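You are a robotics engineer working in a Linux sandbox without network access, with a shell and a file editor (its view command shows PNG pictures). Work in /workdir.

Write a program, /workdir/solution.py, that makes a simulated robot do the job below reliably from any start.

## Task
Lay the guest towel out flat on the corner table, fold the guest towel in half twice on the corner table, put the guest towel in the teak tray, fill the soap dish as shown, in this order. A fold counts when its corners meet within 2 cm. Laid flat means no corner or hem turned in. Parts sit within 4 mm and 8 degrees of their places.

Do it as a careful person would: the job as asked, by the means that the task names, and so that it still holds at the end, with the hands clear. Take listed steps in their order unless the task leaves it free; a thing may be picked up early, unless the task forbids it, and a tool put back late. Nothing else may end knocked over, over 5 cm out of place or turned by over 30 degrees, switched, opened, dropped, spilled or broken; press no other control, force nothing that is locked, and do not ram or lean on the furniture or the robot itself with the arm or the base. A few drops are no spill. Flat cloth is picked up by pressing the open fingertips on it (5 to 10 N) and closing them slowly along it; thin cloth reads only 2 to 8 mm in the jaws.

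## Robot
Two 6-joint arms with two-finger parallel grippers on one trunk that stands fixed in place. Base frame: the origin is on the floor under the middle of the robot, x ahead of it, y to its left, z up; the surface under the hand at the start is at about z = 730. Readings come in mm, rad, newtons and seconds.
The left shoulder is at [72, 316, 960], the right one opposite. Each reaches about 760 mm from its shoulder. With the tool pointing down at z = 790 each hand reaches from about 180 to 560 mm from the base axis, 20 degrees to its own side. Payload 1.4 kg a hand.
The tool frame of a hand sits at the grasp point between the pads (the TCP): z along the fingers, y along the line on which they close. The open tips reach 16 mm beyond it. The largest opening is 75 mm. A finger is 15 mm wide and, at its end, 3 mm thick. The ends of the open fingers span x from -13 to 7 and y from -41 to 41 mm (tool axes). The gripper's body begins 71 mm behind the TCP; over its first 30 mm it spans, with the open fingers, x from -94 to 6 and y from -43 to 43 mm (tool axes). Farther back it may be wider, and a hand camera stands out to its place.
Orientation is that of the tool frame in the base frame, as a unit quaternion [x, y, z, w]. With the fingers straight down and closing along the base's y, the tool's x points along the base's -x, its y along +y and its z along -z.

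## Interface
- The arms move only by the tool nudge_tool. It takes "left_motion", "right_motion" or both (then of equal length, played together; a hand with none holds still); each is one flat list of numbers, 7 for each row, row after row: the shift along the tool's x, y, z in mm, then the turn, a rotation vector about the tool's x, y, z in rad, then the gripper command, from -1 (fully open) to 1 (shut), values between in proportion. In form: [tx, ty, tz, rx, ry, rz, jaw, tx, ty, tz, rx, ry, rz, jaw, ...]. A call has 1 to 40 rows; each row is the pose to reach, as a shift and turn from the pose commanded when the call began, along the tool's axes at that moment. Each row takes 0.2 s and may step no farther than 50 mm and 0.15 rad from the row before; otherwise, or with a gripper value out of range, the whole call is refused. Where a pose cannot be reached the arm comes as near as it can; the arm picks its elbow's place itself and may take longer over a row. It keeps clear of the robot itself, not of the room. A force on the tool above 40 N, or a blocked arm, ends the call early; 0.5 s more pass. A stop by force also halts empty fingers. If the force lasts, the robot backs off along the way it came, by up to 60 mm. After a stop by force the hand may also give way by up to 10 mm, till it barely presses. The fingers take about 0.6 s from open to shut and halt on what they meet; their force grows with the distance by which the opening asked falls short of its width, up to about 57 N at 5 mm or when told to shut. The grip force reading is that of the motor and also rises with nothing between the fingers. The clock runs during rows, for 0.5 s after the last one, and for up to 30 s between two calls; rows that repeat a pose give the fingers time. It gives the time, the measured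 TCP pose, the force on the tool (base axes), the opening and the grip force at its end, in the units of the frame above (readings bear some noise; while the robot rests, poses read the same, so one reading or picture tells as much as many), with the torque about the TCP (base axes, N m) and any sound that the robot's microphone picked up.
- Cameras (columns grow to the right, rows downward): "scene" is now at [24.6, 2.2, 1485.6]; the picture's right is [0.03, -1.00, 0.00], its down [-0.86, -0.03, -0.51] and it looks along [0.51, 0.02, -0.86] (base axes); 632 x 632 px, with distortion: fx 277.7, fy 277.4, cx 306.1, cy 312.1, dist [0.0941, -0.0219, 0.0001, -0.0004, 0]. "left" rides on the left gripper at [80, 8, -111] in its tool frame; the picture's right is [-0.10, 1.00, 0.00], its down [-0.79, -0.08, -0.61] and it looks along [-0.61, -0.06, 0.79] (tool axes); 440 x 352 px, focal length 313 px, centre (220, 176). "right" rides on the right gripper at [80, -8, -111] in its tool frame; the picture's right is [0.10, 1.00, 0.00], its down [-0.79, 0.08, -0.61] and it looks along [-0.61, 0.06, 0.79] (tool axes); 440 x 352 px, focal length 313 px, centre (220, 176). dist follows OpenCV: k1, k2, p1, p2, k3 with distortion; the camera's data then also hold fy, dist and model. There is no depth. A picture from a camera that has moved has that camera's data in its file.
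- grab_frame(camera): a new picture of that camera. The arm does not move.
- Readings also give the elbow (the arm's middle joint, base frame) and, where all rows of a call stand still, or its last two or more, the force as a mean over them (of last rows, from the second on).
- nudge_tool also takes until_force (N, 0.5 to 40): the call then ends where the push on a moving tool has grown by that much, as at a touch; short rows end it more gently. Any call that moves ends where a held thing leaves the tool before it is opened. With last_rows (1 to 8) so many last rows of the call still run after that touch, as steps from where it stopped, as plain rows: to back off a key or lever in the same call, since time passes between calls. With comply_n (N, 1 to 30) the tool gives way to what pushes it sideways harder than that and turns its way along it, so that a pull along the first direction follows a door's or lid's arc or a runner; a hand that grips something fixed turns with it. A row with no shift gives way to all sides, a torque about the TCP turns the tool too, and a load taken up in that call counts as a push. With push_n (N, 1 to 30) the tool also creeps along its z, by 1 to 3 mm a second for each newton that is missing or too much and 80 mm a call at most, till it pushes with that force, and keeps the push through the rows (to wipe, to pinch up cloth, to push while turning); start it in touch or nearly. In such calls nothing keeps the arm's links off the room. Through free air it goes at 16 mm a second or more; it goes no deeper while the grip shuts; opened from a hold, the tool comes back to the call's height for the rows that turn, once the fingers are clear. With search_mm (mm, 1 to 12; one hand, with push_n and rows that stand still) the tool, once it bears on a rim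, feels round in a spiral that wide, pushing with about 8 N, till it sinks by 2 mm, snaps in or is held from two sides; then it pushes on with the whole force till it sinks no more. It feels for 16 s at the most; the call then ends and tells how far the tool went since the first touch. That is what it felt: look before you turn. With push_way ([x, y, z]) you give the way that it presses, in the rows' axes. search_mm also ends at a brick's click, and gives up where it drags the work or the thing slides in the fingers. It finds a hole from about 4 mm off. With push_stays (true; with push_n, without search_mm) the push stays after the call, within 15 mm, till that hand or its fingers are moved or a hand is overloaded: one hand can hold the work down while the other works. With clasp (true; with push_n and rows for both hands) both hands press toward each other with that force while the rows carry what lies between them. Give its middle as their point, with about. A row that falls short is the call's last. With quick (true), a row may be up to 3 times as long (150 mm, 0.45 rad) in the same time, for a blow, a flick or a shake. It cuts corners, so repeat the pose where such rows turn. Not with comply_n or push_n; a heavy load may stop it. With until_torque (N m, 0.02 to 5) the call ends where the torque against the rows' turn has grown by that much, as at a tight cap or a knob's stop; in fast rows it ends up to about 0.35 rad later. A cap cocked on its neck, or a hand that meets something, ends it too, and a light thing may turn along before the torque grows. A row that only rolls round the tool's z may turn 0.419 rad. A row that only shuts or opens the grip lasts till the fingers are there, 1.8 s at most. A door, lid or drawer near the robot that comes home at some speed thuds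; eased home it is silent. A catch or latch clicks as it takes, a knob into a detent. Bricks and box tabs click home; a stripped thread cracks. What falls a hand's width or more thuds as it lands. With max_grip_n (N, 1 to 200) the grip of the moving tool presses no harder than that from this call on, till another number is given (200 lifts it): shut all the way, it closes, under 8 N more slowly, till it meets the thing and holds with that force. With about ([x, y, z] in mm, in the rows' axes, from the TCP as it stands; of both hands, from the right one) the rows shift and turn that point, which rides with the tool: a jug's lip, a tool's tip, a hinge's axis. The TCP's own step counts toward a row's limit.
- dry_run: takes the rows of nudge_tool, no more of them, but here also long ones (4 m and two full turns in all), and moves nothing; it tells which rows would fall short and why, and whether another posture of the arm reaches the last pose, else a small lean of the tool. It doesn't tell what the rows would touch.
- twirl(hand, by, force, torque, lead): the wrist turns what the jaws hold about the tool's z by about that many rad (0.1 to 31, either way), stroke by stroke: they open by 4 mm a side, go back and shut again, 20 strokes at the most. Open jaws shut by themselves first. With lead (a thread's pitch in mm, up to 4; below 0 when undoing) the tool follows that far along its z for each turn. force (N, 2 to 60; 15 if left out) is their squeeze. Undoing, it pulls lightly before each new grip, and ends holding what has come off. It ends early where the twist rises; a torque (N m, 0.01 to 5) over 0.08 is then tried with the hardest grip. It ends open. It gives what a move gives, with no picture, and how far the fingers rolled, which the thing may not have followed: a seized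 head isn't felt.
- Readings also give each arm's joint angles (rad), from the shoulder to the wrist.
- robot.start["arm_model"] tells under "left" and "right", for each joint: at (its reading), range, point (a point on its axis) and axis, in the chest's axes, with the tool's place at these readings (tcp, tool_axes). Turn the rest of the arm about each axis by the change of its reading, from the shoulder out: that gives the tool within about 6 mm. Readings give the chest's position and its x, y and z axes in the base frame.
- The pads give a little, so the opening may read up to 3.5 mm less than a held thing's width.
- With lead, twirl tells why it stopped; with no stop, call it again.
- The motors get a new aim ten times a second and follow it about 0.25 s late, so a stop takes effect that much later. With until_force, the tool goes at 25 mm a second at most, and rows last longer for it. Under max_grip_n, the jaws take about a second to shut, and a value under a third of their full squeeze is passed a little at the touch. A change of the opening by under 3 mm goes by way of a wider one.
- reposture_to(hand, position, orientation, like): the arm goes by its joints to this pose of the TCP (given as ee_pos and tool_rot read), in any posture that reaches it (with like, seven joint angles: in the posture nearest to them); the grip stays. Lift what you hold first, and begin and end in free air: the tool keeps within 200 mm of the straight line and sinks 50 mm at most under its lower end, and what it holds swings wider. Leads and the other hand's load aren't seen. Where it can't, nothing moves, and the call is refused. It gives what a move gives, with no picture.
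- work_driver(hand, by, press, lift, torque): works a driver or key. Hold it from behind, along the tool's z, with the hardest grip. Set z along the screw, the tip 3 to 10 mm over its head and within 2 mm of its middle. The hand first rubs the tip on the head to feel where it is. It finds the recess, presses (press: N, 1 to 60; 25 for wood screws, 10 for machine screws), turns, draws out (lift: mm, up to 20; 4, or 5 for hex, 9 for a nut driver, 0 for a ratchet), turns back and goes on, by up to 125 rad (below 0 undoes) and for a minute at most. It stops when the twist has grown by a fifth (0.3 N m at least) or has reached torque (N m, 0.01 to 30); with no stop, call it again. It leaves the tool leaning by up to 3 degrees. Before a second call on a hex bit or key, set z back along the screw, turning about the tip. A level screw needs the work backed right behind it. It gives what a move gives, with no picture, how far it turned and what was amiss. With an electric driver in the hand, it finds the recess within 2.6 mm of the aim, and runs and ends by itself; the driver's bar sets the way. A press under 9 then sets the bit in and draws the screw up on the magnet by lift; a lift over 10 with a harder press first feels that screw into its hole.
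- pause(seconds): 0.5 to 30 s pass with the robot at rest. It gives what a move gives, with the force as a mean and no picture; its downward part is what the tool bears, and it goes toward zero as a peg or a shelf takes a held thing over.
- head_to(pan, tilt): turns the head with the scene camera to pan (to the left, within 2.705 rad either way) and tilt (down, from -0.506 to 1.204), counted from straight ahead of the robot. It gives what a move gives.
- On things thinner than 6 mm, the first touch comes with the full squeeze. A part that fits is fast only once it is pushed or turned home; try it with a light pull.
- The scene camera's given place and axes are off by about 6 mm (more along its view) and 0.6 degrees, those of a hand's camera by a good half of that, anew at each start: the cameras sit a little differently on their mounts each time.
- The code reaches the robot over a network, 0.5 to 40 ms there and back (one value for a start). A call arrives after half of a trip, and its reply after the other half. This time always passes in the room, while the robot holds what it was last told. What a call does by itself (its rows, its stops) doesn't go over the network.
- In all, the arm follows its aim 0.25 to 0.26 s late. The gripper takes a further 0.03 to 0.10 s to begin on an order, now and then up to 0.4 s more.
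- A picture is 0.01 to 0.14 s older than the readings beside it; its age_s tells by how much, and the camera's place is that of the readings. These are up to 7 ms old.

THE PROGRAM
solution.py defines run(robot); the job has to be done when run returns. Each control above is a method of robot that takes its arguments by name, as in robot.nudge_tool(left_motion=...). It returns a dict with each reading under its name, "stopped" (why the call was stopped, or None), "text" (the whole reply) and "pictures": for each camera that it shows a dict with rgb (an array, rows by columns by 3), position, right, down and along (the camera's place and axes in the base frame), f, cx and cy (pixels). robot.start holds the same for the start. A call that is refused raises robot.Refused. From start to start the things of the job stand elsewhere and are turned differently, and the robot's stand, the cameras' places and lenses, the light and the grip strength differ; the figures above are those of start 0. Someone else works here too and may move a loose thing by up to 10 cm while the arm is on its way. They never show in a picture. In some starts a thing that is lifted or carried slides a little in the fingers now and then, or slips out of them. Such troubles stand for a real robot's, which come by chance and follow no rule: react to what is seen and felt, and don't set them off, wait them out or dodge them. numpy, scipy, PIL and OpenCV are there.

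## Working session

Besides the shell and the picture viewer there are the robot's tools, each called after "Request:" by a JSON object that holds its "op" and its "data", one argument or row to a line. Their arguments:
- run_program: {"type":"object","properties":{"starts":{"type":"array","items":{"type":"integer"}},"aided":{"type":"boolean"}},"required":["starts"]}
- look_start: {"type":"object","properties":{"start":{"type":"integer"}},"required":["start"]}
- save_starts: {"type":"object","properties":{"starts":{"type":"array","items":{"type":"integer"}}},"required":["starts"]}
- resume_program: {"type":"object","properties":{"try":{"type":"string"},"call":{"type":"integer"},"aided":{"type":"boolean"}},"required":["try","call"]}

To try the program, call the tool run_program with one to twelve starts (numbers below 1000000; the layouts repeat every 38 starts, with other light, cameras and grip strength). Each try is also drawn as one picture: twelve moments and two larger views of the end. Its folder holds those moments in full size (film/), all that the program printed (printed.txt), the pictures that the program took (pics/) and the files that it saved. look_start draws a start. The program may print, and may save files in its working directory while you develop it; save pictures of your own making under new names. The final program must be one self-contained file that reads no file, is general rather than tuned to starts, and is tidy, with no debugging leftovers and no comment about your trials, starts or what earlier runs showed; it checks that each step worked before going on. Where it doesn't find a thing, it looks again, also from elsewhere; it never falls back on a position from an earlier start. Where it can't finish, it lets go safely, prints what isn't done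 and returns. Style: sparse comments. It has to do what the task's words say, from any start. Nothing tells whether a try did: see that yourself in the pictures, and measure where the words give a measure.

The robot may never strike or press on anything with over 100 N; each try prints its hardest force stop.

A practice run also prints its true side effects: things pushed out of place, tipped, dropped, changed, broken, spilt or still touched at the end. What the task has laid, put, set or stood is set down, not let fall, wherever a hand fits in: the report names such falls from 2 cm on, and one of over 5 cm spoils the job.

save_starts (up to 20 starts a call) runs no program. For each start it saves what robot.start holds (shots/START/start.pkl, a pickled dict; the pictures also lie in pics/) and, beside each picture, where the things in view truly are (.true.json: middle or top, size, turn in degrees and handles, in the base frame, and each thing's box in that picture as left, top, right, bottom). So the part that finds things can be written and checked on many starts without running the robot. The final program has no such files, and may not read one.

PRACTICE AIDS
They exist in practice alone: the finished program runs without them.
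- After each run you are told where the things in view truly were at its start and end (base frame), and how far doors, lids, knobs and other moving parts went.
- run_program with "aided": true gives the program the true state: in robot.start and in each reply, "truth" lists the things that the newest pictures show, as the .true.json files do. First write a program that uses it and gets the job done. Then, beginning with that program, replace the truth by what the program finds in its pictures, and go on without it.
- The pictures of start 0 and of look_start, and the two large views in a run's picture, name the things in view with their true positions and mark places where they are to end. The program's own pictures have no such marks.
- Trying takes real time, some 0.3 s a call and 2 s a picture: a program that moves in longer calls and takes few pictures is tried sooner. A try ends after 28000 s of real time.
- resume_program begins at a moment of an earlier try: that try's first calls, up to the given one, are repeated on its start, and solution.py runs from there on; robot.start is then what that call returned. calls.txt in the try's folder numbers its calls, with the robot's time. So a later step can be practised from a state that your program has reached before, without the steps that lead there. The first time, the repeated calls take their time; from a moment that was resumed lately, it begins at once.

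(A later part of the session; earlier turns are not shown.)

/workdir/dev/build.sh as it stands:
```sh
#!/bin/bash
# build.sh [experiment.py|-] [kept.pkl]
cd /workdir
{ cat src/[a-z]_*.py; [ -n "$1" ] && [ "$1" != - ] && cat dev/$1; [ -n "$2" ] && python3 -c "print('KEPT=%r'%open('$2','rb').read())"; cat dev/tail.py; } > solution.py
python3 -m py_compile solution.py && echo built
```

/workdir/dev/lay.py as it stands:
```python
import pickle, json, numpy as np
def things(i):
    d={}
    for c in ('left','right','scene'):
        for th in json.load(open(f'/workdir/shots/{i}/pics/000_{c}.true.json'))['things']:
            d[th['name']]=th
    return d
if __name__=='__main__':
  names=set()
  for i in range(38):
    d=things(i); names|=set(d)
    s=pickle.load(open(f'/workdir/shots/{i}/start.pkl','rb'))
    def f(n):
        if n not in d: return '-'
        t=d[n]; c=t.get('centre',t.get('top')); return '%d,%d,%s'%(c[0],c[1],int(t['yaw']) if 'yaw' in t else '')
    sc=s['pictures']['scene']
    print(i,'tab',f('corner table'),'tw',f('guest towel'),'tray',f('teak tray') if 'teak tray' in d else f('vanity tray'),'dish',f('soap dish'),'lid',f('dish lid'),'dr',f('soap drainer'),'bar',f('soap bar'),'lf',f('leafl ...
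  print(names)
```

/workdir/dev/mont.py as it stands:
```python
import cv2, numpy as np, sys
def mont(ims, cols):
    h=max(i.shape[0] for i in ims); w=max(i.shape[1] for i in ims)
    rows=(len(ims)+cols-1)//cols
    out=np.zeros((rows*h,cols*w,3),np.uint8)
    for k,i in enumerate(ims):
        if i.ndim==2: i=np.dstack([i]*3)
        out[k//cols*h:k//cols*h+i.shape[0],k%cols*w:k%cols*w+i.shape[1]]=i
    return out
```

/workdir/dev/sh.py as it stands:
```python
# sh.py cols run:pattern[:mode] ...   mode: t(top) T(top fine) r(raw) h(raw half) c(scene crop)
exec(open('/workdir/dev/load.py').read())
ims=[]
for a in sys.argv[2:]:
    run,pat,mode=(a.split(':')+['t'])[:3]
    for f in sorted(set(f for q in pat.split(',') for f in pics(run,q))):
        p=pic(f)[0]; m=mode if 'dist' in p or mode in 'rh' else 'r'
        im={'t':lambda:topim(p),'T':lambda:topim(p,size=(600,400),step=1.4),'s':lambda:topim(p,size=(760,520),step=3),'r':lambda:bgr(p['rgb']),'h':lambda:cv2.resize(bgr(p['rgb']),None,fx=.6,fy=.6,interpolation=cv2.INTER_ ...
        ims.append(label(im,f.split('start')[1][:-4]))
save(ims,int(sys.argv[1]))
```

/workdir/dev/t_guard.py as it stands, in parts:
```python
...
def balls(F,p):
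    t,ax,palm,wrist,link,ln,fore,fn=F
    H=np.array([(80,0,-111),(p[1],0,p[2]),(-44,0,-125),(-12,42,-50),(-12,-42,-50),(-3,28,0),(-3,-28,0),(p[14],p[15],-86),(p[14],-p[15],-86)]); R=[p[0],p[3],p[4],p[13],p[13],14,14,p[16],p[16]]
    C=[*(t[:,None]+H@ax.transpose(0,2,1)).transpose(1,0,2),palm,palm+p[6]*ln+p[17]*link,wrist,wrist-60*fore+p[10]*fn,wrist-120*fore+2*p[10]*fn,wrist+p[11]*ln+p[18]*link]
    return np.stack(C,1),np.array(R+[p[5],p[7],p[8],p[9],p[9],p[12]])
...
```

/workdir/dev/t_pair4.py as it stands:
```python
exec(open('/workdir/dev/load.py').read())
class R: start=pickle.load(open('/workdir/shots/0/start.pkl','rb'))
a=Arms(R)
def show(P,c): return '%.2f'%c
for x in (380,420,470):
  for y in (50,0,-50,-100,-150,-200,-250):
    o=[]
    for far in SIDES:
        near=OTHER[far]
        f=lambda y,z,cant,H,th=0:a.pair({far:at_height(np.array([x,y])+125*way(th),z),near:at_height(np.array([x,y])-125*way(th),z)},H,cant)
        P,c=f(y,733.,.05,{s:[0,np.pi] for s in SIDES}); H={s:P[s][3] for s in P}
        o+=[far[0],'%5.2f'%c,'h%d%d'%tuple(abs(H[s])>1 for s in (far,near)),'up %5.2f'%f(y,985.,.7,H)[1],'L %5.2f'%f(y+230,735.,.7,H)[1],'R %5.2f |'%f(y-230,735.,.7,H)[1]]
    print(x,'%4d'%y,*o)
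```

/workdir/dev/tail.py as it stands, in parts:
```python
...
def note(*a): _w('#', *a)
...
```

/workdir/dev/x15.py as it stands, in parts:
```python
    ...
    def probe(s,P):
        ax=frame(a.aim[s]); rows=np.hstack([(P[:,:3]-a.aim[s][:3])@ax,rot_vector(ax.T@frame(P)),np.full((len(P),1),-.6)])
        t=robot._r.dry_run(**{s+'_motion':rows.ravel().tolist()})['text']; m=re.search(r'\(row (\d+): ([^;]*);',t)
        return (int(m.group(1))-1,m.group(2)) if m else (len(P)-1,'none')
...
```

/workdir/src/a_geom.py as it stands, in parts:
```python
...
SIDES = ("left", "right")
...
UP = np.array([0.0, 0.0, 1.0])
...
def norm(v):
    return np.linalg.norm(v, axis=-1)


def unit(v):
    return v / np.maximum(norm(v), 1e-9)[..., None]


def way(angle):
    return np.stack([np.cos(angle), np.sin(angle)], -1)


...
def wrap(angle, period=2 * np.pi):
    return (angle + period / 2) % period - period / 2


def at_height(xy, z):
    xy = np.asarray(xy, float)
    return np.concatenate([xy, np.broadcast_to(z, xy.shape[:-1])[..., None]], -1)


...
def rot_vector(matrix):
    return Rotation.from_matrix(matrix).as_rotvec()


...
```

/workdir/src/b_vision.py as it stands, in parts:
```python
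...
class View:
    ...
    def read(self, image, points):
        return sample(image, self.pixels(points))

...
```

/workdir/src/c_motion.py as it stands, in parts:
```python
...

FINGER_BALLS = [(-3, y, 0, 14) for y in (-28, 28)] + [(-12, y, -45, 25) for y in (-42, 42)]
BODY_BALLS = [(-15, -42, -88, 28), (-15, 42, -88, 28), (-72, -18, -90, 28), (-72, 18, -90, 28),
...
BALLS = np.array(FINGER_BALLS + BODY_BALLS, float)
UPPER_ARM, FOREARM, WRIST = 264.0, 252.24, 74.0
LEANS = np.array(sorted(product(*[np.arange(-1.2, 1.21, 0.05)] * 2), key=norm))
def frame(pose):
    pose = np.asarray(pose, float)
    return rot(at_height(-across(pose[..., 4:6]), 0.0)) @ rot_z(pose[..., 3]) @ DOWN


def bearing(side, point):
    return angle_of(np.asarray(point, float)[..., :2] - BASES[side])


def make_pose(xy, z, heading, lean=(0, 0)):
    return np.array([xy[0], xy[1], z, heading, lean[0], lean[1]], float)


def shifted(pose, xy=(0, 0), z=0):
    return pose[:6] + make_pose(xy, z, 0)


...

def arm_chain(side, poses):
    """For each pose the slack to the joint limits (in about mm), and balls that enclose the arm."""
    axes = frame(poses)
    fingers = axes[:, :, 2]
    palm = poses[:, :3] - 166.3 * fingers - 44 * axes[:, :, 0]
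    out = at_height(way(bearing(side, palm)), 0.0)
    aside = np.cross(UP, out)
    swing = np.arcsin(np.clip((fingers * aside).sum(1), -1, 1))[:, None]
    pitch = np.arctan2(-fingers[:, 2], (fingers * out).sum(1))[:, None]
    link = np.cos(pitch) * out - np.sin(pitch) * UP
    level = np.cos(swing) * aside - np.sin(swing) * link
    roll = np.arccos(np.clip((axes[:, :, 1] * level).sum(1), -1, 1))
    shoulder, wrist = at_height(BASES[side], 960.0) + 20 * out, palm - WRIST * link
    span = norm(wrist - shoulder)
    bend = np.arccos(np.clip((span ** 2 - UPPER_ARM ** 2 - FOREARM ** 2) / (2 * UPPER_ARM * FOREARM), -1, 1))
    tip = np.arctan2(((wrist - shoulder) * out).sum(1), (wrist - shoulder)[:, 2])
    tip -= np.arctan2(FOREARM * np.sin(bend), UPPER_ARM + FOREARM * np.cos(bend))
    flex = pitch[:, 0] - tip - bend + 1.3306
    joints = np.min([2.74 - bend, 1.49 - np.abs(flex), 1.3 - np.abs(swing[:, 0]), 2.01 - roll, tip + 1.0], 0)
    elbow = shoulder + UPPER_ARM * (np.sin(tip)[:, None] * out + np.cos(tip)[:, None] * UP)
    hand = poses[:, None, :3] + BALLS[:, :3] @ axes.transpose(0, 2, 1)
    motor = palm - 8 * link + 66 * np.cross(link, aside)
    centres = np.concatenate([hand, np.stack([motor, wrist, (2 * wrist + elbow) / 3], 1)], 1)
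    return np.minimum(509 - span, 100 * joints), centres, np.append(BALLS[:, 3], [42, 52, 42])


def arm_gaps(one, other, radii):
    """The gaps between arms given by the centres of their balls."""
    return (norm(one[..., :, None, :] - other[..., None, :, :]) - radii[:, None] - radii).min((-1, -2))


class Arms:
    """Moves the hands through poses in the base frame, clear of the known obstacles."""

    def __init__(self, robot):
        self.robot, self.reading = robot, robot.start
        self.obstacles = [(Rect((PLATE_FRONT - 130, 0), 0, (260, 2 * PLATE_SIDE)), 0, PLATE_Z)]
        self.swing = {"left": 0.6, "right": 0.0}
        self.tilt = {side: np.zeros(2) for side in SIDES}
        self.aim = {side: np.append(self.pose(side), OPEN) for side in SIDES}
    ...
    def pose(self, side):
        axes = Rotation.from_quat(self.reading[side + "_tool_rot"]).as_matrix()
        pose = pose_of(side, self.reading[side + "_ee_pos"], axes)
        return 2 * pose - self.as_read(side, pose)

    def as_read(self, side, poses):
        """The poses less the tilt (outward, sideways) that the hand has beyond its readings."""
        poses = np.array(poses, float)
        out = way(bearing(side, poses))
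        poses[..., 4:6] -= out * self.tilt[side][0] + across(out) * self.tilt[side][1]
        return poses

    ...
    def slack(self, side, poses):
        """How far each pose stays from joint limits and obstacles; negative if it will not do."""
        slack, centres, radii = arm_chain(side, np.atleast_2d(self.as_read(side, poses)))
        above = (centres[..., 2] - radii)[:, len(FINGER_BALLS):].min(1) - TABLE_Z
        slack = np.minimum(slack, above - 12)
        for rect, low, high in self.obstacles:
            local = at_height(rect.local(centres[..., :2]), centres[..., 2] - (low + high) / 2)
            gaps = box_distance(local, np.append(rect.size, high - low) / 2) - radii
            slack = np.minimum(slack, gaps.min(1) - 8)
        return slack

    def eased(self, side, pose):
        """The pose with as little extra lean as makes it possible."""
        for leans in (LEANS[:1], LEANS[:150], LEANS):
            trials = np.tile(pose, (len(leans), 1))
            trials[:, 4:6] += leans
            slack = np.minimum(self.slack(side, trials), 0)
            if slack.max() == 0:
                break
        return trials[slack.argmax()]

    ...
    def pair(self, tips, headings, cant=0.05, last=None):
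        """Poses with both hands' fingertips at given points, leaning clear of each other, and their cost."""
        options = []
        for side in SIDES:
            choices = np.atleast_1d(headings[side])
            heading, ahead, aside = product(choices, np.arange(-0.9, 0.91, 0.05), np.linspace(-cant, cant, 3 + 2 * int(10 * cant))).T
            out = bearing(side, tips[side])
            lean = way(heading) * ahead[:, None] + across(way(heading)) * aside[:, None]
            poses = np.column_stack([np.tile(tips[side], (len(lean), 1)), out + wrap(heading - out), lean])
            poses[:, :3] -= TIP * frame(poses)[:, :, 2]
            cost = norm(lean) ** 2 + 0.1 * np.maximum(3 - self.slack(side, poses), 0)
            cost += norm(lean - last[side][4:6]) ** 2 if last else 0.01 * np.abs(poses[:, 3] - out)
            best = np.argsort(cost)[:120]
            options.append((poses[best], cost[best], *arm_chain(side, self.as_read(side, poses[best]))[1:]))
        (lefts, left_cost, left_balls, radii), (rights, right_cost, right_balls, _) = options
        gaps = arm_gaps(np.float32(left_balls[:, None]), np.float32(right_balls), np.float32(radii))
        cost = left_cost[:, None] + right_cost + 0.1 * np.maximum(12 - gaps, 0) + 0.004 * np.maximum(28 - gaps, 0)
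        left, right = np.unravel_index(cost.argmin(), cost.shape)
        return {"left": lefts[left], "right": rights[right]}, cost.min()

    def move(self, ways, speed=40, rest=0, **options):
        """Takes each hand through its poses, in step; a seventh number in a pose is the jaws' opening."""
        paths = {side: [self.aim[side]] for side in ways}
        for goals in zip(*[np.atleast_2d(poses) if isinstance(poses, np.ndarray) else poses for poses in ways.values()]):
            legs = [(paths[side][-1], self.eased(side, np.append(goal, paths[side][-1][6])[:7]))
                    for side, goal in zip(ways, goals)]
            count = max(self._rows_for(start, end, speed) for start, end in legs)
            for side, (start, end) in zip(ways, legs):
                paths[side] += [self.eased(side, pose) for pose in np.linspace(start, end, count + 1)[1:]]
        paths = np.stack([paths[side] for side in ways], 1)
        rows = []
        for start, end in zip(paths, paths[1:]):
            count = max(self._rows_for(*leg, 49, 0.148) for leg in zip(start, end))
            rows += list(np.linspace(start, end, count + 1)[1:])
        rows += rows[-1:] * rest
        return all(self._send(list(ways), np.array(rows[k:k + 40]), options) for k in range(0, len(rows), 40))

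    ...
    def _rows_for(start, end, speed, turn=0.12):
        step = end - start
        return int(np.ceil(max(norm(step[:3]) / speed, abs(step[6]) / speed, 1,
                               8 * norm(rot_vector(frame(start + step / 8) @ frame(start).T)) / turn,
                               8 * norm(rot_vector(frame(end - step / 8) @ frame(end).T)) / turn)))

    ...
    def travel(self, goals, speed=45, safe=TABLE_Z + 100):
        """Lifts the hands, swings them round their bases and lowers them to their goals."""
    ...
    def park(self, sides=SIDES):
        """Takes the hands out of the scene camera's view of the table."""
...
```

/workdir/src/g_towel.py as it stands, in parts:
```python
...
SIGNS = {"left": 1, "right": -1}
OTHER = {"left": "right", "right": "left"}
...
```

Request:
{"op": "run_program", "data": {
  "starts": [2,8,15,28,32,33],
  "aided": true
}}

```text
start 2: the program ran to its end; ended at 34 s after 504 calls; force stops 0; side effects: none; picture: runs/047_start2/film.png
truly, at the start (base frame, mm): guest towel middle [342.0, -125.0, 753.0], its own corners [[376.0, -24.0, 733.0], [297.0, -169.0, 733.0], [317.0, -290.0, 733.0], [432.0, -25.0, 733.0]], 24% lying open; corner table top [495.0, -170.0, 730.0], turned -90.0 degrees; vanity tray top [424.0, -401.0, 736.0], turned -89.0 degrees; soap drainer middle [317.0, 299.0, 741.0], turned 66.0 degrees; soap bar middle [333.0, 147.0, 740.0], turned -42.0 degrees; dish lid middle [533.0, 249.0, 756.0], turned 95.0 degrees; soap dish middle [432.0, 220.0, 738.0], turned -90.0 degrees; teak tray middle [424.0, -401.0, 744.0], turned -89.0 degrees
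truly, at the end (base frame, mm): guest towel middle [342.0, -125.0, 753.0], its own corners [[376.0, -24.0, 733.0], [297.0, -169.0, 733.0], [317.0, -290.0, 733.0], [432.0, -25.0, 733.0]], 24% lying open; corner table top [495.0, -170.0, 730.0], turned -90.0 degrees; vanity tray top [424.0, -401.0, 736.0], turned -89.0 degrees; soap drainer middle [317.0, 299.0, 741.0], turned 66.0 degrees; soap bar middle [333.0, 147.0, 740.0], turned -42.0 degrees; dish lid middle [533.0, 249.0, 756.0], turned 95.0 degrees; soap dish middle [432.0, 220.0, 738.0], turned -90.0 degrees; teak tray middle [424.0, -401.0, 744.0], turned -89.0 degrees; leaflet middle [692.0, 160.0, 863.0], turned -90.0 degrees
500
calls 4 sim 10.1 real 209

start 8: the program ran to its end; ended at 30 s after 504 calls; force stops 0; side effects: none; picture: runs/047_start8/film.png
truly, at the start (base frame, mm): guest towel middle [443.0, -82.0, 753.0], its own corners [[467.0, 21.0, 733.0], [402.0, -131.0, 733.0], [434.0, -253.0, 733.0], [521.0, 29.0, 733.0]], 24% lying open; vanity tray top [532.0, -402.0, 736.0], turned -103.0 degrees; soap drainer middle [394.0, 239.0, 741.0], turned -80.0 degrees; soap bar middle [297.0, 307.0, 740.0], turned 40.0 degrees; dish lid middle [578.0, 267.0, 756.0], turned -87.0 degrees; soap dish middle [482.0, 270.0, 738.0], turned -90.0 degrees; teak tray middle [532.0, -402.0, 744.0], turned -103.0 degrees
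truly, at the end (base frame, mm): guest towel middle [443.0, -82.0, 753.0], its own corners [[467.0, 21.0, 733.0], [402.0, -131.0, 733.0], [434.0, -253.0, 733.0], [521.0, 29.0, 733.0]], 24% lying open; vanity tray top [532.0, -402.0, 736.0], turned -103.0 degrees; soap drainer middle [394.0, 239.0, 741.0], turned -80.0 degrees; soap bar middle [297.0, 307.0, 740.0], turned 40.0 degrees; dish lid middle [578.0, 267.0, 756.0], turned -87.0 degrees; soap dish middle [482.0, 270.0, 738.0], turned -90.0 degrees; teak tray middle [532.0, -402.0, 744.0], turned -103.0 degrees; leaflet middle [739.0, 187.0, 863.0], turned -91.0 degrees
500
calls 4 sim 10.0 real 209

start 15: the program ran to its end; ended at 22 s after 504 calls; force stops 0; side effects: none; picture: runs/047_start15/film.png
truly, at the start (base frame, mm): guest towel middle [481.0, -40.0, 753.0], its own corners [[535.0, 52.0, 733.0], [429.0, -76.0, 733.0], [417.0, -204.0, 733.0], [583.0, 45.0, 733.0]], 24% lying open; vanity tray top [473.0, -321.0, 736.0], turned -78.0 degrees; soap drainer middle [310.0, 277.0, 741.0], turned -69.0 degrees; soap bar middle [464.0, 425.0, 740.0], turned 11.0 degrees; dish lid middle [576.0, 357.0, 756.0], turned -92.0 degrees; teak tray middle [473.0, -321.0, 744.0], turned -78.0 degrees; soap dish middle [482.0, 320.0, 738.0], turned -90.0 degrees
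truly, at the end (base frame, mm): guest towel middle [481.0, -40.0, 753.0], its own corners [[535.0, 52.0, 733.0], [429.0, -76.0, 733.0], [417.0, -204.0, 733.0], [583.0, 45.0, 733.0]], 24% lying open; vanity tray top [473.0, -321.0, 736.0], turned -78.0 degrees; soap drainer middle [310.0, 277.0, 741.0], turned -69.0 degrees; soap bar middle [464.0, 425.0, 740.0], turned 11.0 degrees; dish lid middle [576.0, 357.0, 756.0], turned -92.0 degrees; teak tray middle [473.0, -321.0, 744.0], turned -78.0 degrees; soap dish middle [482.0, 320.0, 738.0], turned -90.0 degrees; leaflet middle [731.0, 257.0, 863.0], turned -89.0 degrees
500
calls 4 sim 10.0 real 199

start 28: the program ran to its end; ended at 17 s after 504 calls; force stops 0; side effects: none; picture: runs/047_start28/film.png
truly, at the start (base frame, mm): guest towel middle [487.0, -56.0, 752.0], its own corners [[501.0, 49.0, 733.0], [451.0, -109.0, 733.0], [491.0, -233.0, 733.0], [554.0, 59.0, 733.0]], 24% lying open; vanity tray top [534.0, -407.0, 736.0], turned -101.0 degrees; soap drainer middle [343.0, 185.0, 741.0], turned -60.0 degrees; soap bar middle [376.0, 379.0, 740.0], turned 163.0 degrees; dish lid middle [577.0, 204.0, 756.0], turned -99.0 degrees; soap dish middle [482.0, 270.0, 738.0], turned -90.0 degrees
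truly, at the end (base frame, mm): guest towel middle [487.0, -56.0, 752.0], its own corners [[501.0, 49.0, 733.0], [451.0, -109.0, 733.0], [491.0, -233.0, 733.0], [554.0, 59.0, 733.0]], 24% lying open; corner table top [545.0, -120.0, 730.0], turned -90.0 degrees; vanity tray top [534.0, -407.0, 736.0], turned -101.0 degrees; soap drainer middle [343.0, 185.0, 741.0], turned -60.0 degrees; soap bar middle [376.0, 379.0, 740.0], turned 163.0 degrees; dish lid middle [577.0, 204.0, 756.0], turned -99.0 degrees; soap dish middle [482.0, 270.0, 738.0], turned -90.0 degrees; teak tray middle [534.0, -407.0, 744.0], turned -101.0 degrees; leaflet middle [743.0, 192.0, 863.0], turned -92.0 degrees
500
calls 4 sim 9.9 real 188

start 32: the program ran to its end; ended at 17 s after 504 calls; force stops 0; side effects: none; picture: runs/047_start32/film.png
truly, at the start (base frame, mm): guest towel middle [363.0, -103.0, 753.0], its own corners [[366.0, 4.0, 733.0], [332.0, -160.0, 733.0], [388.0, -269.0, 733.0], [415.0, 22.0, 733.0]], 24% lying open; corner table top [495.0, -170.0, 730.0], turned -90.0 degrees; vanity tray top [419.0, -439.0, 736.0], turned -91.0 degrees; soap drainer middle [312.0, 137.0, 741.0], turned -64.0 degrees; soap bar middle [328.0, 262.0, 740.0], turned -176.0 degrees; dish lid middle [544.0, 207.0, 756.0], turned -92.0 degrees; soap dish middle [432.0, 220.0, 738.0], turned -90.0 degrees; teak tray middle [419.0, -439.0, 744.0], turned -91.0 degrees
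truly, at the end (base frame, mm): guest towel middle [363.0, -103.0, 753.0], its own corners [[366.0, 4.0, 733.0], [332.0, -160.0, 733.0], [388.0, -269.0, 733.0], [415.0, 22.0, 733.0]], 24% lying open; corner table top [495.0, -170.0, 730.0], turned -90.0 degrees; vanity tray top [419.0, -439.0, 736.0], turned -91.0 degrees; soap drainer middle [312.0, 137.0, 741.0], turned -64.0 degrees; soap bar middle [328.0, 262.0, 740.0], turned -176.0 degrees; dish lid middle [544.0, 207.0, 756.0], turned -92.0 degrees; soap dish middle [432.0, 220.0, 738.0], turned -90.0 degrees; teak tray middle [419.0, -439.0, 744.0], turned -91.0 degrees; leaflet middle [697.0, 163.0, 863.0], turned -91.0 degrees
500
calls 4 sim 10.0 real 192

start 33: the program ran to its end; ended at 21 s after 504 calls; force stops 0; side effects: none; picture: runs/047_start33/film.png
truly, at the start (base frame, mm): guest towel middle [430.0, -55.0, 753.0], its own corners [[436.0, 49.0, 733.0], [398.0, -111.0, 733.0], [451.0, -224.0, 733.0], [490.0, 64.0, 733.0]], 25% lying open; vanity tray top [466.0, -383.0, 736.0], turned -89.0 degrees; soap drainer middle [380.0, 316.0, 741.0], turned -121.0 degrees; soap bar middle [317.0, 165.0, 740.0], turned -20.0 degrees; dish lid middle [585.0, 303.0, 756.0], turned -83.0 degrees; soap dish middle [482.0, 270.0, 738.0], turned -90.0 degrees; teak tray middle [466.0, -383.0, 744.0], turned -89.0 degrees
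truly, at the end (base frame, mm): guest towel middle [430.0, -55.0, 753.0], its own corners [[436.0, 49.0, 733.0], [398.0, -111.0, 733.0], [451.0, -224.0, 733.0], [490.0, 64.0, 733.0]], 25% lying open; corner table top [545.0, -120.0, 730.0], turned -90.0 degrees; vanity tray top [466.0, -383.0, 736.0], turned -89.0 degrees; soap drainer middle [380.0, 316.0, 741.0], turned -121.0 degrees; soap bar middle [317.0, 165.0, 740.0], turned -20.0 degrees; dish lid middle [585.0, 303.0, 756.0], turned -83.0 degrees; soap dish middle [482.0, 270.0, 738.0], turned -90.0 degrees; teak tray middle [466.0, -383.0, 744.0], turned -89.0 degrees; leaflet middle [739.0, 145.0, 863.0], turned -90.0 degrees
500
calls 4 sim 10.0 real 200
```

```bash
cd /workdir/dev; nproc; cat > t_guard2.py <<'E'
exec(open('load.py').read())
from collections import Counter
D=sum([pickle.load(open(f,'rb')) for f in glob.glob('../runs/047*/probe.pkl')],[])
def frames(side,P):
    _,C,_=arm_chain(side,P); wrist=C[:,-2]; elbow=3*C[:,-1]-2*wrist; ax=frame(P); palm=P[:,:3]-166.3*ax[:,:,2]-44*ax[:,:,0]
    out=at_height(way(bearing(side,palm)),0.); aside=np.cross(UP,out); link=unit(palm-wrist); fore=unit(wrist-elbow)
    return np.stack([P[:,:3],palm,palm,wrist],1),np.stack([ax,np.stack([np.cross(link,aside),np.cross(ax[:,:,2],np.cross(link,aside)),ax[:,:,2]],2),np.stack([np.cross(link,aside),aside,link],2),np.stack([np.cross(fore,aside),aside,fore],2)],1)
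hit=[d for d in D if 'other' in d[3] and d[2]>0]; free=[(d[0][k],d[1][k]) for d in D for k in range(d[2]-1,max(d[2]-9,0),-4)]
mid=lambda Q,k:(Q[k]+Q[k-1])/2
L,R=[np.array([mid(d[i],d[2]) for d in hit]) for i in (0,1)]
FH=frames('left',L),frames('right',R); FF=frames('left',np.array([d[0] for d in free])),frames('right',np.array([d[1] for d in free]))
F=[[np.concatenate([FH[i][j],FF[i][j]]) for j in (0,1)] for i in (0,1)]; ishit=np.arange(len(F[0][0]))<len(hit)
def ev(f,p):
    A,B=[F[i][0][:,f]+np.einsum('nkij,kj->nki',F[i][1][:,f],p[:,:3]) for i in (0,1)]; r=p[:,3]
    G=(norm(A[:,:,None]-B[:,None])-r[:,None]-r).reshape(len(A),-1); i,j=np.divmod(G.argmin(1),len(r)); n=np.arange(len(A)); g=G.min(1)
    u=unit(A[n,i]-B[n,j]); J=np.zeros((len(A),len(r),4))
    J[n,i,:3]+=np.einsum('ni,nij->nj',u,F[0][1][n,f[i]]); J[n,j,:3]-=np.einsum('ni,nij->nj',u,F[1][1][n,f[j]]); J[n,i,3]-=1; J[n,j,3]-=1
    return g,J.reshape(len(A),-1),i,j
def fit(f,p,it=25):
    for _ in range(it):
        g,J,i,j=ev(f,p); w=(ishit|(g<0))/np.sqrt(1+(g/3)**2)
        p=p-np.linalg.solve((J.T*w)@J+.5*np.eye(J.shape[1]),(J.T*w)@g).reshape(-1,4); p[:,3]=np.clip(p[:,3],8,62)
    g=ev(f,p)[0]; return (np.sqrt(1+(np.where(ishit|(g<0),g,0)/3)**2)-1).sum(),p
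if __name__=='__main__':
    seed=int(sys.argv[1]); rng=np.random.default_rng(seed)
    if seed==0: print(Counter(d[3][-22:] for d in D),len(hit)); (_,A,r),(_,B,_)=arm_chain('left',L),arm_chain('right',R); print('old',np.percentile(arm_gaps(A,B,r),[1,10,50,90,99]))
    f=np.array([0]*8+[1,2,2,3,3]); p=np.array([(82,0,-113,20),(-15,42,-85,22),(-15,-42,-85,22),(-72,18,-90,24),(-72,-18,-90,24),(-44,0,-125,30),(-3,0,-20,25),(30,0,-110,20),(0,0,0,34),(66,0,-8,42),(0,0,-74,48),(0,0,-60,42),(0,0,-130,42)],float)
    c,p=fit(f,p); t0=time.time()
    while time.time()-t0<200:
        q=p.copy(); f2=f.copy(); k=rng.integers(len(f))
        if rng.random()<.5: m=rng.integers(len(f)); f2[k]=f[m]; q[k]=q[m]; q[k,3]*=.75; q[m,3]*=.9
        q[k,:3]+=rng.normal(0,18,3); c2,q=fit(f2,q,12)
        if c2<c: c,p,f=c2,q,f2
    pickle.dump((c,f,p),open('/tmp/g%d.pkl'%seed,'wb'))
E
export OMP_NUM_THREADS=1 OPENBLAS_NUM_THREADS=1; for s in 0 1 2; do python3 t_guard2.py $s & done; wait
python3 - <<'E'
__name__='x'; exec(open('t_guard2.py').read())
Rs=[pickle.load(open('/tmp/g%d.pkl'%s,'rb')) for s in range(3)]; print([int(r[0]) for r in Rs]); c,f,p=min(Rs,key=lambda r:r[0]); g,J,i,j=ev(f,p)
print(np.percentile(g[ishit],[1,10,50,90,99]))
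for k in np.argsort(f): print(f[k],p[k],((i==k)|(j==k))[ishit].sum())
E
```

```text
2
Counter({'none': 2796, 'uld meet the other arm': 119, '(1 is at the shoulder)': 76, " meet the robot's body": 9}) 16
old [-24.5 -22.7 -10.1  16.1  47.5]
[83, 83, 94]
[-0.5  0.4 13.  25.6 49. ]
0 [  97.2  -18.6 -107.1    8.6] 8
0 [  21.   -33.  -116.7    8. ] 1
0 [-32.9  -9.9 -24.3   8. ] 2
0 [ -30.2   -4.7 -125.3    8. ] 2
2 [ 75.2  12.9 -13.4  17.2] 8
2 [ 69.   26.7 -13.2   8.3] 2
2 [-13.7  21.1 -71.3   8.2] 0
2 [-22.7  18.9 -75.2   8. ] 1
2 [50.  -9.9 39.8  8. ] 1
2 [ -5.4  -8.7 -79.1  28.8] 3
3 [  36.8   14.9 -121.8   12.7] 0
3 [-12.1 -29.8 -72.    8. ] 1
3 [ -10.7   14.1 -112.    17.9] 1
```

```bash
cd /workdir; cat > dev/x19.py <<'E'
import re
def experiment(robot):
    a=Arms(robot); out=[]; rng=np.random.default_rng(int(robot.start['pictures']['scene']['rgb'].sum())); a.park()
    ready={s:make_pose((380,SIGNS[s]*350),980,-SIGNS[s]*.3) for s in SIDES}; a.travel(ready); t0=_tm.time()
    def rnd(s,c,ang):
        b=bearing(s,c); return b+wrap(ang+rng.integers(2)*np.pi+rng.normal(0,.2)-b),rng.normal(0,.2,2)+way(b)*rng.uniform(0,.45)
    while _tm.time()-t0<600:
        s=SIDES[rng.integers(2)]; o=OTHER[s]; ang=rng.choice([rng.uniform(-.1,.4),rng.uniform(.4,1.6)],p=[.6,.4]); ang=ang if rng.random()<.5 else np.pi-ang
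        c=np.array([rng.uniform(350,480),-SIGNS[o]*rng.uniform(-200,110)])+SIGNS[o]*100*way(ang); N=make_pose(c,rng.uniform(830,980),*rnd(o,c,ang))
        if a.slack(o,N)[0]<5 or c[0]>570: continue
        if not a.travel({o:N}): a.park([o]); continue
        _,B,r=arm_chain(o,N[None]); got=0
        for t in range(200):
            an=ang+rng.normal(0,.15); h,lean=rnd(s,c+SIGNS[s]*200*way(an),an); z=N[2]+rng.normal(0,20)
            Q=np.linspace(*[make_pose(c+SIGNS[s]*d*way(an),z,h,lean) for d in (360,60)],61); g=arm_gaps(arm_chain(s,Q)[1],B,r)
            k=np.flatnonzero((a.slack(s,Q)>3)&(g<55)&(np.minimum.accumulate(g)>-35))[:35]
            if len(k)<6 or g[k[0]]<10 or g[k].min()>10: continue
            Q=Q[k]; W=np.vstack([np.linspace(a.aim[s][:6],shifted(Q[0],(0,SIGNS[s]*70)),4)[1:],shifted(Q[0],(0,SIGNS[s]*30)),Q[:1],Q]); ax=frame(a.aim[s])
            t=robot._r.dry_run(**{s+'_motion':np.hstack([(W[:,:3]-a.aim[s][:3])@ax,rot_vector(ax.T@frame(W)),np.full((len(W),1),-1)]).ravel().tolist()})['text']
            m=sorted((int(n)-6,w) for n,w in re.findall(r'\(row (\d+): ([^;]*);',t)); P={s:Q,o:np.tile(a.pose(o),(len(Q),1))}
            out.append((P['left'],P['right'],*(m[0] if m else (len(k),'none')))); got+=1
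            if got>=14: break
    _pk.dump(out,open('probe.pkl','wb')); print(len(out))
E
dev/build.sh x19.py
```

```text
built
```

Request:
{"op": "run_program", "data": {
  "starts": [6,16,37],
  "aided": true
}}

```text
start 6: the program ran to its end; ended at 277 s after 804 calls; force stops 0; side effects: none; picture: runs/048_start6/film.png
truly, at the start (base frame, mm): guest towel middle [548.0, 75.0, 753.0], its own corners [[565.0, 180.0, 733.0], [511.0, 23.0, 733.0], [554.0, -93.0, 733.0], [622.0, 188.0, 733.0]], 24% lying open; vanity tray top [548.0, -318.0, 736.0], turned -81.0 degrees; soap drainer middle [358.0, 315.0, 741.0], turned 72.0 degrees; soap bar middle [565.0, 299.0, 740.0], turned -33.0 degrees; dish lid middle [620.0, 420.0, 756.0], turned -95.0 degrees; soap dish middle [532.0, 420.0, 738.0], turned -90.0 degrees
truly, at the end (base frame, mm): guest towel middle [548.0, 75.0, 753.0], its own corners [[565.0, 180.0, 733.0], [511.0, 23.0, 733.0], [554.0, -93.0, 733.0], [622.0, 188.0, 733.0]], 24% lying open; vanity tray top [548.0, -318.0, 736.0], turned -81.0 degrees; soap drainer middle [358.0, 315.0, 741.0], turned 72.0 degrees; soap bar middle [565.0, 299.0, 740.0], turned -33.0 degrees; dish lid middle [620.0, 420.0, 756.0], turned -95.0 degrees; teak tray middle [548.0, -318.0, 744.0], turned -81.0 degrees
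726
calls 78 sim 277.0 real 617

start 16: the program ran to its end; ended at 146 s after 385 calls; force stops 0; side effects: none; picture: runs/048_start16/film.png
truly, at the start (base frame, mm): guest towel middle [521.0, 103.0, 753.0], its own corners [[582.0, 192.0, 733.0], [467.0, 72.0, 733.0], [448.0, -56.0, 733.0], [627.0, 181.0, 733.0]], 24% lying open; vanity tray top [504.0, -228.0, 736.0], turned -97.0 degrees; soap drainer middle [421.0, 508.0, 741.0], turned 173.0 degrees; soap bar middle [575.0, 323.0, 740.0], turned -100.0 degrees; dish lid middle [618.0, 570.0, 756.0], turned -95.0 degrees; teak tray middle [504.0, -228.0, 744.0], turned -97.0 degrees
truly, at the end (base frame, mm): guest towel middle [521.0, 103.0, 753.0], its own corners [[582.0, 192.0, 733.0], [467.0, 72.0, 733.0], [448.0, -56.0, 733.0], [627.0, 181.0, 733.0]], 24% lying open; soap drainer middle [421.0, 508.0, 741.0], turned 173.0 degrees; soap bar middle [575.0, 323.0, 740.0], turned -100.0 degrees; dish lid middle [618.0, 570.0, 756.0], turned -95.0 degrees; teak tray middle [504.0, -228.0, 744.0], turned -97.0 degrees; soap dish middle [532.0, 470.0, 738.0], turned -90.0 degrees
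ution.py", line 1159, in call
    t0 = _tm.time(); r = getattr(s._r, name)(**kw); s._see(r); _G['calls'] += 1
                         ~~~~~~~~~~~~~~~~~~~^^^^^^
           ~~~~~~~~~~~~^^
Refused: it found no way there; nothing moved

calls 44 sim 145.8 real 285

start 37: the program ran to its end; ended at 255 s after 773 calls; force stops 0; side effects: none; picture: runs/048_start37/film.png
truly, at the start (base frame, mm): guest towel middle [500.0, 22.0, 753.0], its own corners [[548.0, 117.0, 733.0], [450.0, -18.0, 733.0], [469.0, -149.0, 733.0], [591.0, 116.0, 733.0]], 24% lying open; soap drainer middle [403.0, 471.0, 741.0], turned 146.0 degrees; soap bar middle [421.0, 339.0, 740.0], turned -78.0 degrees; dish lid middle [619.0, 411.0, 756.0], turned -90.0 degrees; soap dish middle [532.0, 370.0, 738.0], turned -90.0 degrees
truly, at the end (base frame, mm): guest towel middle [500.0, 22.0, 753.0], its own corners [[548.0, 117.0, 733.0], [450.0, -18.0, 733.0], [469.0, -149.0, 733.0], [591.0, 116.0, 733.0]], 24% lying open; vanity tray top [533.0, -376.0, 736.0], turned -81.0 degrees; soap drainer middle [403.0, 471.0, 741.0], turned 146.0 degrees; soap bar middle [421.0, 339.0, 740.0], turned -78.0 degrees; dish lid middle [619.0, 411.0, 756.0], turned -90.0 degrees; soap dish middle [532.0, 370.0, 738.0], turned -90.0 degrees; teak tray middle [533.0, -376.0, 744.0], turned -81.0 degrees; leaflet middle [786.0, 307.0, 863.0], turned -93.0 degrees
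708
calls 65 sim 254.6 real 612
```

```bash
cd /workdir/dev; sed -i 's/047/048/' t_guard2.py; export OMP_NUM_THREADS=1 OPENBLAS_NUM_THREADS=1; for s in 0 1; do python3 t_guard2.py $s & done; wait
python3 - <<'E'
__name__='x'; exec(open('t_guard2.py').read())
Rs=[pickle.load(open('/tmp/g%d.pkl'%s,'rb')) for s in range(2)]; print([int(r[0]) for r in Rs]); c,f,p=min(Rs,key=lambda r:r[0]); g,J,i,j=ev(f,p)
print(np.percentile(g[ishit],[1,10,50,90,99]))
for k in np.argsort(f): print(f[k],p[k],((i==k)|(j==k))[ishit].sum())
E
```

```text
Counter({'uld meet the other arm': 689, 'none': 655, '(1 is at the shoulder)': 87, 'pose from this posture': 2, " meet the robot's body": 1}) 638
old [-32.7 -28.  -14.2  -2.2   8.9]
[359, 407]
[-6.1 -3.   0.2  5.2 15.9]
0 [  94.3    0.4 -125.5    8.8] 105
0 [ 21.2  62.5 -67.9   8. ] 7
0 [ -67.1  -29.8 -134.1    8. ] 29
0 [-104.4   35.6  -81.1    8. ] 42
0 [  4.7 -20.7  -3.6  21.8] 7
1 [54.1  0.7  1.1 28.8] 107
1 [-0.5 -0.9  6.7 30.9] 80
2 [ 84.3 -14.6  18.4  10.7] 142
2 [ 65.8  -0.1 -25.9  30.9] 159
2 [81.  15.5  7.5 16.1] 268
2 [ 84.4 -21.9  -3.8  10. ] 106
2 [  2.5  -0.2 -62.9  47.8] 199
3 [ 10.7   2.2 -61.3  35.2] 18
```

```bash
cd /workdir/dev; python3 - <<'E'
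__name__='x'; exec(open('t_guard2.py').read())
nb=len(BALLS)
f=np.array([0]*nb+[2,2,2,2,3]); 
def mk(q):
    B=BALLS.copy(); B[:,3]-=q[0]; B[-1]=[q[1],0,q[2],q[3]]
    return np.vstack([B,[(q[4],0,q[5],q[6]),(q[7],q[8],q[9],q[10]),(q[7],-q[8],q[9],q[10]),(0,0,q[11],q[12]),(0,0,-84,q[13])]])
q0=np.array([10,90,-120,12,66,-26,31,70,14,5,22,-66,46,35.])
def res(q): g=ev(f,mk(q))[0]; return np.r_[np.where(ishit|(g<0),g,0),.3*(q-q0)]
q=least_squares(res,q0,loss='soft_l1',f_scale=3).x; print(q); g=ev(f,mk(q))[0]; print(np.percentile(g[ishit],[1,10,50,90,97,99]))
E
```

```text
[  16.9  109.8 -120.7    0.7   58.1  -15.    35.9   70.1   14.2   15.4   19.9  -55.7   50.8   28.7]
[-7.3 -3.8  0.7  9.6 18.7 26.6]
```

```bash
cd /workdir/dev; python3 - <<'E'
__name__='x'; exec(open('t_guard2.py').read())
f=np.array([0]*9+[2]*7+[3])
p0=np.array([(94,0,-125,9),(10,55,-70,12),(10,-55,-70,12),(-67,-30,-134,8),(-67,30,-134,8),(-100,33,-81,10),(-100,-33,-81,10),(0,-22,-5,21),(0,22,-5,21),(54,0,1,29),(0,0,5,31),(84,-15,18,11),(66,0,-26,31),(81,15,7,16),(84,-22,-4,10),(2,0,-63,48),(10,0,-61,35)],float)
def res(q): g=ev(f,q.reshape(-1,4))[0]; return np.r_[np.where(ishit|(g<0),g,0),.3*(q-p0.ravel())]
def jac(q): g,J,_,_=ev(f,q.reshape(-1,4)); return np.vstack([J*(ishit|(g<0))[:,None],.3*np.eye(len(q))])
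p=least_squares(res,p0.ravel(),jac,loss='soft_l1',f_scale=4).x.reshape(-1,4).round(); g,J,i,j=ev(f,p); print(np.percentile(g[ishit],[1,10,50,90,97,99])); print([(int(a),*b.astype(int).tolist(),int(((i==k)|(j==k))[ishit].sum())) for k,(a,b) in enumerate(zip(f,p))])
E
```

```text
[-6.2 -3.4 -0.   4.4  8.  11.9]
[(0, 95, 1, -128, 8, 102), (0, 14, 50, -68, 8, 7), (0, 17, -57, -72, -1, 2), (0, -65, -31, -135, 8, 24), (0, -66, 32, -124, 5, 6), (0, -107, 35, -81, 5, 34), (0, -100, -35, -87, 2, 14), (0, -5, -19, 0, 20, 5), (0, -5, 32, 9, 20, 6), (2, 54, -1, 0, 29, 105), (2, -1, 1, 4, 31, 76), (2, 85, -16, 17, 10, 133), (2, 66, 0, -26, 31, 155), (2, 81, 15, 6, 17, 277), (2, 84, -21, -5, 11, 104), (2, 3, 0, -63, 48, 197), (3, 11, 2, -61, 35, 18)]
```

```bash
cd /workdir; python3 - <<'E'
s=open('src/c_motion.py').read()
a=s.index('FINGER_BALLS ='); b=s.index('UPPER_ARM, FOREARM')
s=s[:a]+'''# Balls round an arm, as (link, x, y, z, radius); the links are hand, wrist and forearm.
FINGER_BALLS = [(0, -3, y, 0, 14) for y in (-28, 28)] + [(0, -12, y, -45, 25) for y in (-42, 42)]
LOOSE_BALLS = np.array(FINGER_BALLS + [
    (0, -15, -42, -88, 28), (0, -15, 42, -88, 28), (0, -72, -18, -90, 28), (0, -72, 18, -90, 28), (0, -44, 0, -125, 32),
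    (0, -44, 0, -166, 34), (0, 82, 0, -113, 22), (1, 66, 0, -8, 42), (1, 0, 0, -74, 52), (2, 0, 0, -84, 42)])
TIGHT_BALLS = np.array([
    (0, 95, 0, -128, 8), (0, 14, 50, -68, 8), (0, 14, -50, -68, 8), (0, -65, -31, -135, 8), (0, -66, 32, -124, 5),
    (0, -107, 35, -81, 5), (0, -100, -35, -87, 3), (0, -5, -22, 0, 20), (0, -5, 22, 0, 20), (1, 54, 0, 0, 29),
    (1, 0, 0, 4, 31), (1, 85, -16, 17, 10), (1, 66, 0, -26, 31), (1, 81, 15, 6, 17), (1, 84, -21, -5, 11),
    (1, 3, 0, -63, 48), (2, 11, 0, -61, 35), (2, 11, 0, -130, 35)])
'''+s[b:]
a=s.index('    hand = poses[:, None, :3] + BALLS'); b=s.index('class Arms:')
s=s[:a]+'''    links = [axes] + [np.stack([np.cross(along, aside), aside, along], 2) for along in (link, unit(wrist - elbow))]
    origins, links = np.stack([poses[:, :3], palm, wrist], 1)[:, balls[:, 0]], np.stack(links, 1)[:, balls[:, 0]]
    return np.minimum(509 - span, 100 * joints), origins + (links * balls[:, None, 1:4]).sum(-1)


def arm_gaps(left, right):
    """The gaps between the arms, given by the centres of their balls."""
    radii = np.float32(TIGHT_BALLS[:, 4])
    return (norm(left[..., :, None, :] - right[..., None, :, :]) - radii[:, None] - radii).min((-1, -2))


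'''+s[b:]
s=s.replace('''def arm_chain(side, poses):
    """For each pose the slack to the joint limits (in about mm), and balls that enclose the arm."""''','''def arm_chain(side, poses, balls):
    """For each pose the slack to the joint limits (in about mm), and the centres of the balls."""''')
s=s.replace('''        slack, centres, radii = arm_chain(side, np.atleast_2d(self.as_read(side, poses)))
''','''        slack, centres = arm_chain(side, np.atleast_2d(self.as_read(side, poses)), LOOSE_BALLS)
        radii = LOOSE_BALLS[:, 4]
''')
s=s.replace('''    def eased(self''','''    def balls(self, side, poses):
        return np.float32(arm_chain(side, np.atleast_2d(self.as_read(side, poses)), TIGHT_BALLS)[1])

    def eased(self''')
a=s.index('            best = np.argsort(cost)[:120]'); b=s.index('        left, right = np.unravel')
s=s[:a]+'''            best = np.argsort(cost)[:100]
            options.append((poses[best], cost[best], self.balls(side, poses[best])))
        (lefts, left_cost, left_balls), (rights, right_cost, right_balls) = options
        gaps = arm_gaps(left_balls[:, None], right_balls)
        cost = left_cost[:, None] + right_cost + 0.1 * np.maximum(16 - gaps, 0) + 0.004 * np.maximum(36 - gaps, 0)
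'''+s[b:]
s=s.replace('''        paths = np.stack([paths[side] for side in ways], 1)
        rows = []
        for start, end in zip(paths, paths[1:]):
            count = max(self._rows_for(*leg, 49, 0.148) for leg in zip(start, end))
''','''        gaps = arm_gaps(*[self.balls(side, paths.get(side, self.aim[side])) for side in SIDES])
        if gaps.min() < 30: note('gap', gaps.min())  #D
        paths = np.stack([paths[side] for side in ways], 1)
        rows = []
        for start, end, gap in zip(paths, paths[1:], np.minimum(gaps[:-1], gaps[1:])):
            # Each arm lags its aim, so hands that are close together have to go slowly.
            stride = np.clip(0.4 * (gap - 8), 4, 49)
            count = max(self._rows_for(*leg, stride, 0.148) for leg in zip(start, end))
''')
open('src/c_motion.py','w').write(s)
E
cd dev; time python3 t_pair4.py | head -7; cd ..; python3 dev/sh.py 3 020_start2:laid,free:r 020_start13:laid,free:r; grep -h -A1 "_laid\|keep flat" runs/020_start{2,13}/log.txt | cut -c1-150
```

```text
380   50 l  0.12 h00 up  0.30 L  0.46 R  0.54 | r  0.24 h00 up  0.39 L  2.01 R  0.13 |
380    0 l  0.17 h00 up  0.37 L  0.35 R  0.74 | r  0.17 h00 up  0.34 L  0.73 R  0.34 |
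380  -50 l  0.24 h00 up  0.41 L  0.13 R  2.00 | r  0.12 h00 up  0.27 L  0.53 R  0.46 |
380 -100 l  2.44 h00 up  0.51 L  0.07 R  4.90 | r  0.09 h00 up  0.25 L  0.41 R  1.76 |
380 -150 l  3.81 h01 up  0.90 L  0.37 R 11.12 | r  0.08 h00 up  0.25 L  0.28 R  4.07 |
380 -200 l  6.65 h10 up  3.00 L  2.86 R 13.46 | r  0.33 h01 up  0.18 L  0.90 R  5.93 |
380 -250 l  9.49 h10 up  2.64 L  2.69 R 17.88 | r  2.97 h01 up  0.30 L  0.59 R 10.85 |
70 pic p023_s_laid [[271,36,733],[276,-449,739],[519,-452,751],[531,0,735]] 0.78 762.0
71 t141  l n11 [522.  -11.6 758.5] [ 43   6 -11] F [-9  4  3] g 52.2 r n11 [ 503.3 -435.8  750.7] [-46  -2   1] F [-2  2  3] g 51.8
--
@ keep flat call 75
76 pic p026_s [[271,36,733],[276,-450,739],[531,-463,733],[536,26,733]] 0.9 756.0
--
72 pic p023_s_laid [[240,197,733],[251,-300,735],[515,-274,748],[508,177,741]] 0.85 756.0
73 t137  l n11 [497.3 171.7 751.2] [43  3 -4] F [ 0 -2  4] g 51.8 r n11 [ 499.4 -270.8  750.1] [-35   2   3] F [-3  1  2] g 51.5
--
@ keep flat call 77
78 pic p026_s [[240,197,733],[250,-300,735],[531,-291,735],[525,194,737]] 0.97 745.0
real	0m21.124s
user	0m18.409s
sys	0m2.901s
```

```bash
cd /workdir; ls runs/020_start9/p* runs/020_start24/p* | sed 's/.*start//' | tr '\n' ' '; python3 dev/sh.py 4 020_start2:026:T 020_start13:026:T 020_start9:026:T 020_start2:free:h 020_start9:edge,laid:c 020_start2:edge:c
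```

```text
24/p001_s.pkl 24/p002_s.pkl 24/p003_l.pkl 24/p004_l.pkl 24/p005_l.pkl 24/p006_r.pkl 24/p007_r.pkl 24/p008_r.pkl 24/p009_s.pkl 24/p010_s.pkl 24/p011_s.pkl 24/p012_r.pkl 24/p013_r_press.pkl 24/p014_s_hang.pkl 24/p015_s.pkl 24/p016_l.pkl 24/p017_l_press.pkl 24/p018_s_diag.pkl 24/p019_s.pkl 24/p020_l.pkl 24/p021_l_press.pkl 24/p022_s_edge.pkl 24/p023_s_laid.pkl 24/p024_l_free.pkl 24/p025_r_free.pkl 24/p026_s.pkl 24/p027_l.pkl 24/p028_r.pkl 24/p029_l.pkl 24/p030_r.pkl 24/p031_l_press.pkl 24/p032_r_press.pkl 24/printed.txt 9/p001_s.pkl 9/p002_s.pkl 9/p003_l.pkl 9/p004_l.pkl 9/p005_l.pkl 9/p006_r.pkl 9/p007_r.pkl 9/p008_r.pkl 9/p009_s.pkl 9/p010_s.pkl 9/p011_s.pkl 9/p012_r.pkl 9/p013_r_press.pkl 9/p014_s_hang.pkl 9/p015_s.pkl 9/p016_l.pkl 9/p017_l_press.pkl 9/p018_s_diag.pkl 9/p019_s.pkl 9/p020_l.pkl 9/p021_l_press.pkl 9/p022_s_edge.pkl 9/p023_s_laid.pkl 9/p024_l_free.pkl 9/p025_r_free.pkl 9/p026_s.pkl 9/p027_l.pkl 9/p028_r.pkl 9/p029_l.pkl 9/p030_r.pkl 9/p031_l_press.pkl 9/p032_r_press.pkl 9/printed.txt  24/pics: 000_left.json 000_left.png 000_right.json 000_right.png 000_scene.json 000_scene.png 005_scene.json 005_scene.png 007_scene.json 007_scene.png 009_left.json 009_left.png 012_left.json 012_left.png 014_left.json 014_left.png 017_right.json 017_right.png 019_right.json 019_right.png 021_right.json 021_right.png 024_scene.json 024_scene.png 034_scene.json 034_scene.png 035_scene.json 035_scene.png 038_right.json 038_right.png 041_right.json 041_right.png 047_scene.json 047_scene.png 050_scene.json 050_scene.png 053_left.json 053_left.png 058_left.json 058_left.png 064_scene.json 064_scene.png 072_scene.json 072_scene.png 074_left.json 074_left.png 078_left.json 078_left.png 087_scene.json 087_scene.png 089_scene.json 089_scene.png 092_left.json 092_left.png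 093_right.json 093_right.png 096_scene.json 096_scene.png 098_left.json 098_left.png 099_right.json 099_right.png 106_left.json 106_left.png 107_right.json 107_right.png 114_left.json 114_left.png 115_right.json 115_right.png  9/pics: 000_left.json 000_left.png 000_right.json 000_right.png 000_scene.json 000_scene.png 005_scene.json 005_scene.png 007_scene.json 007_scene.png 009_left.json 009_left.png 012_left.json 012_left.png 014_left.json 014_left.png 017_right.json 017_right.png 019_right.json 019_right.png 021_right.json 021_right.png 024_scene.json 024_scene.png 033_scene.json 033_scene.png 034_scene.json 034_scene.png 037_right.json 037_right.png 041_right.json 041_right.png 047_scene.json 047_scene.png 050_scene.json 050_scene.png 053_left.json 053_left.png 056_left.json 056_left.png 064_scene.json 064_scene.png 073_scene.json 073_scene.png 075_left.json 075_left.png 079_left.json 079_left.png 087_scene.json 087_scene.png 089_scene.json 089_scene.png 092_left.json 092_left.png 093_right.json 093_right.png 096_scene.json 096_scene.png 098_left.json 098_left.png 099_right.json 099_right.png 106_left.json 106_left.png 107_right.json 107_right.png 114_left.json 114_left.png 115_right.json 115_right.png 
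```

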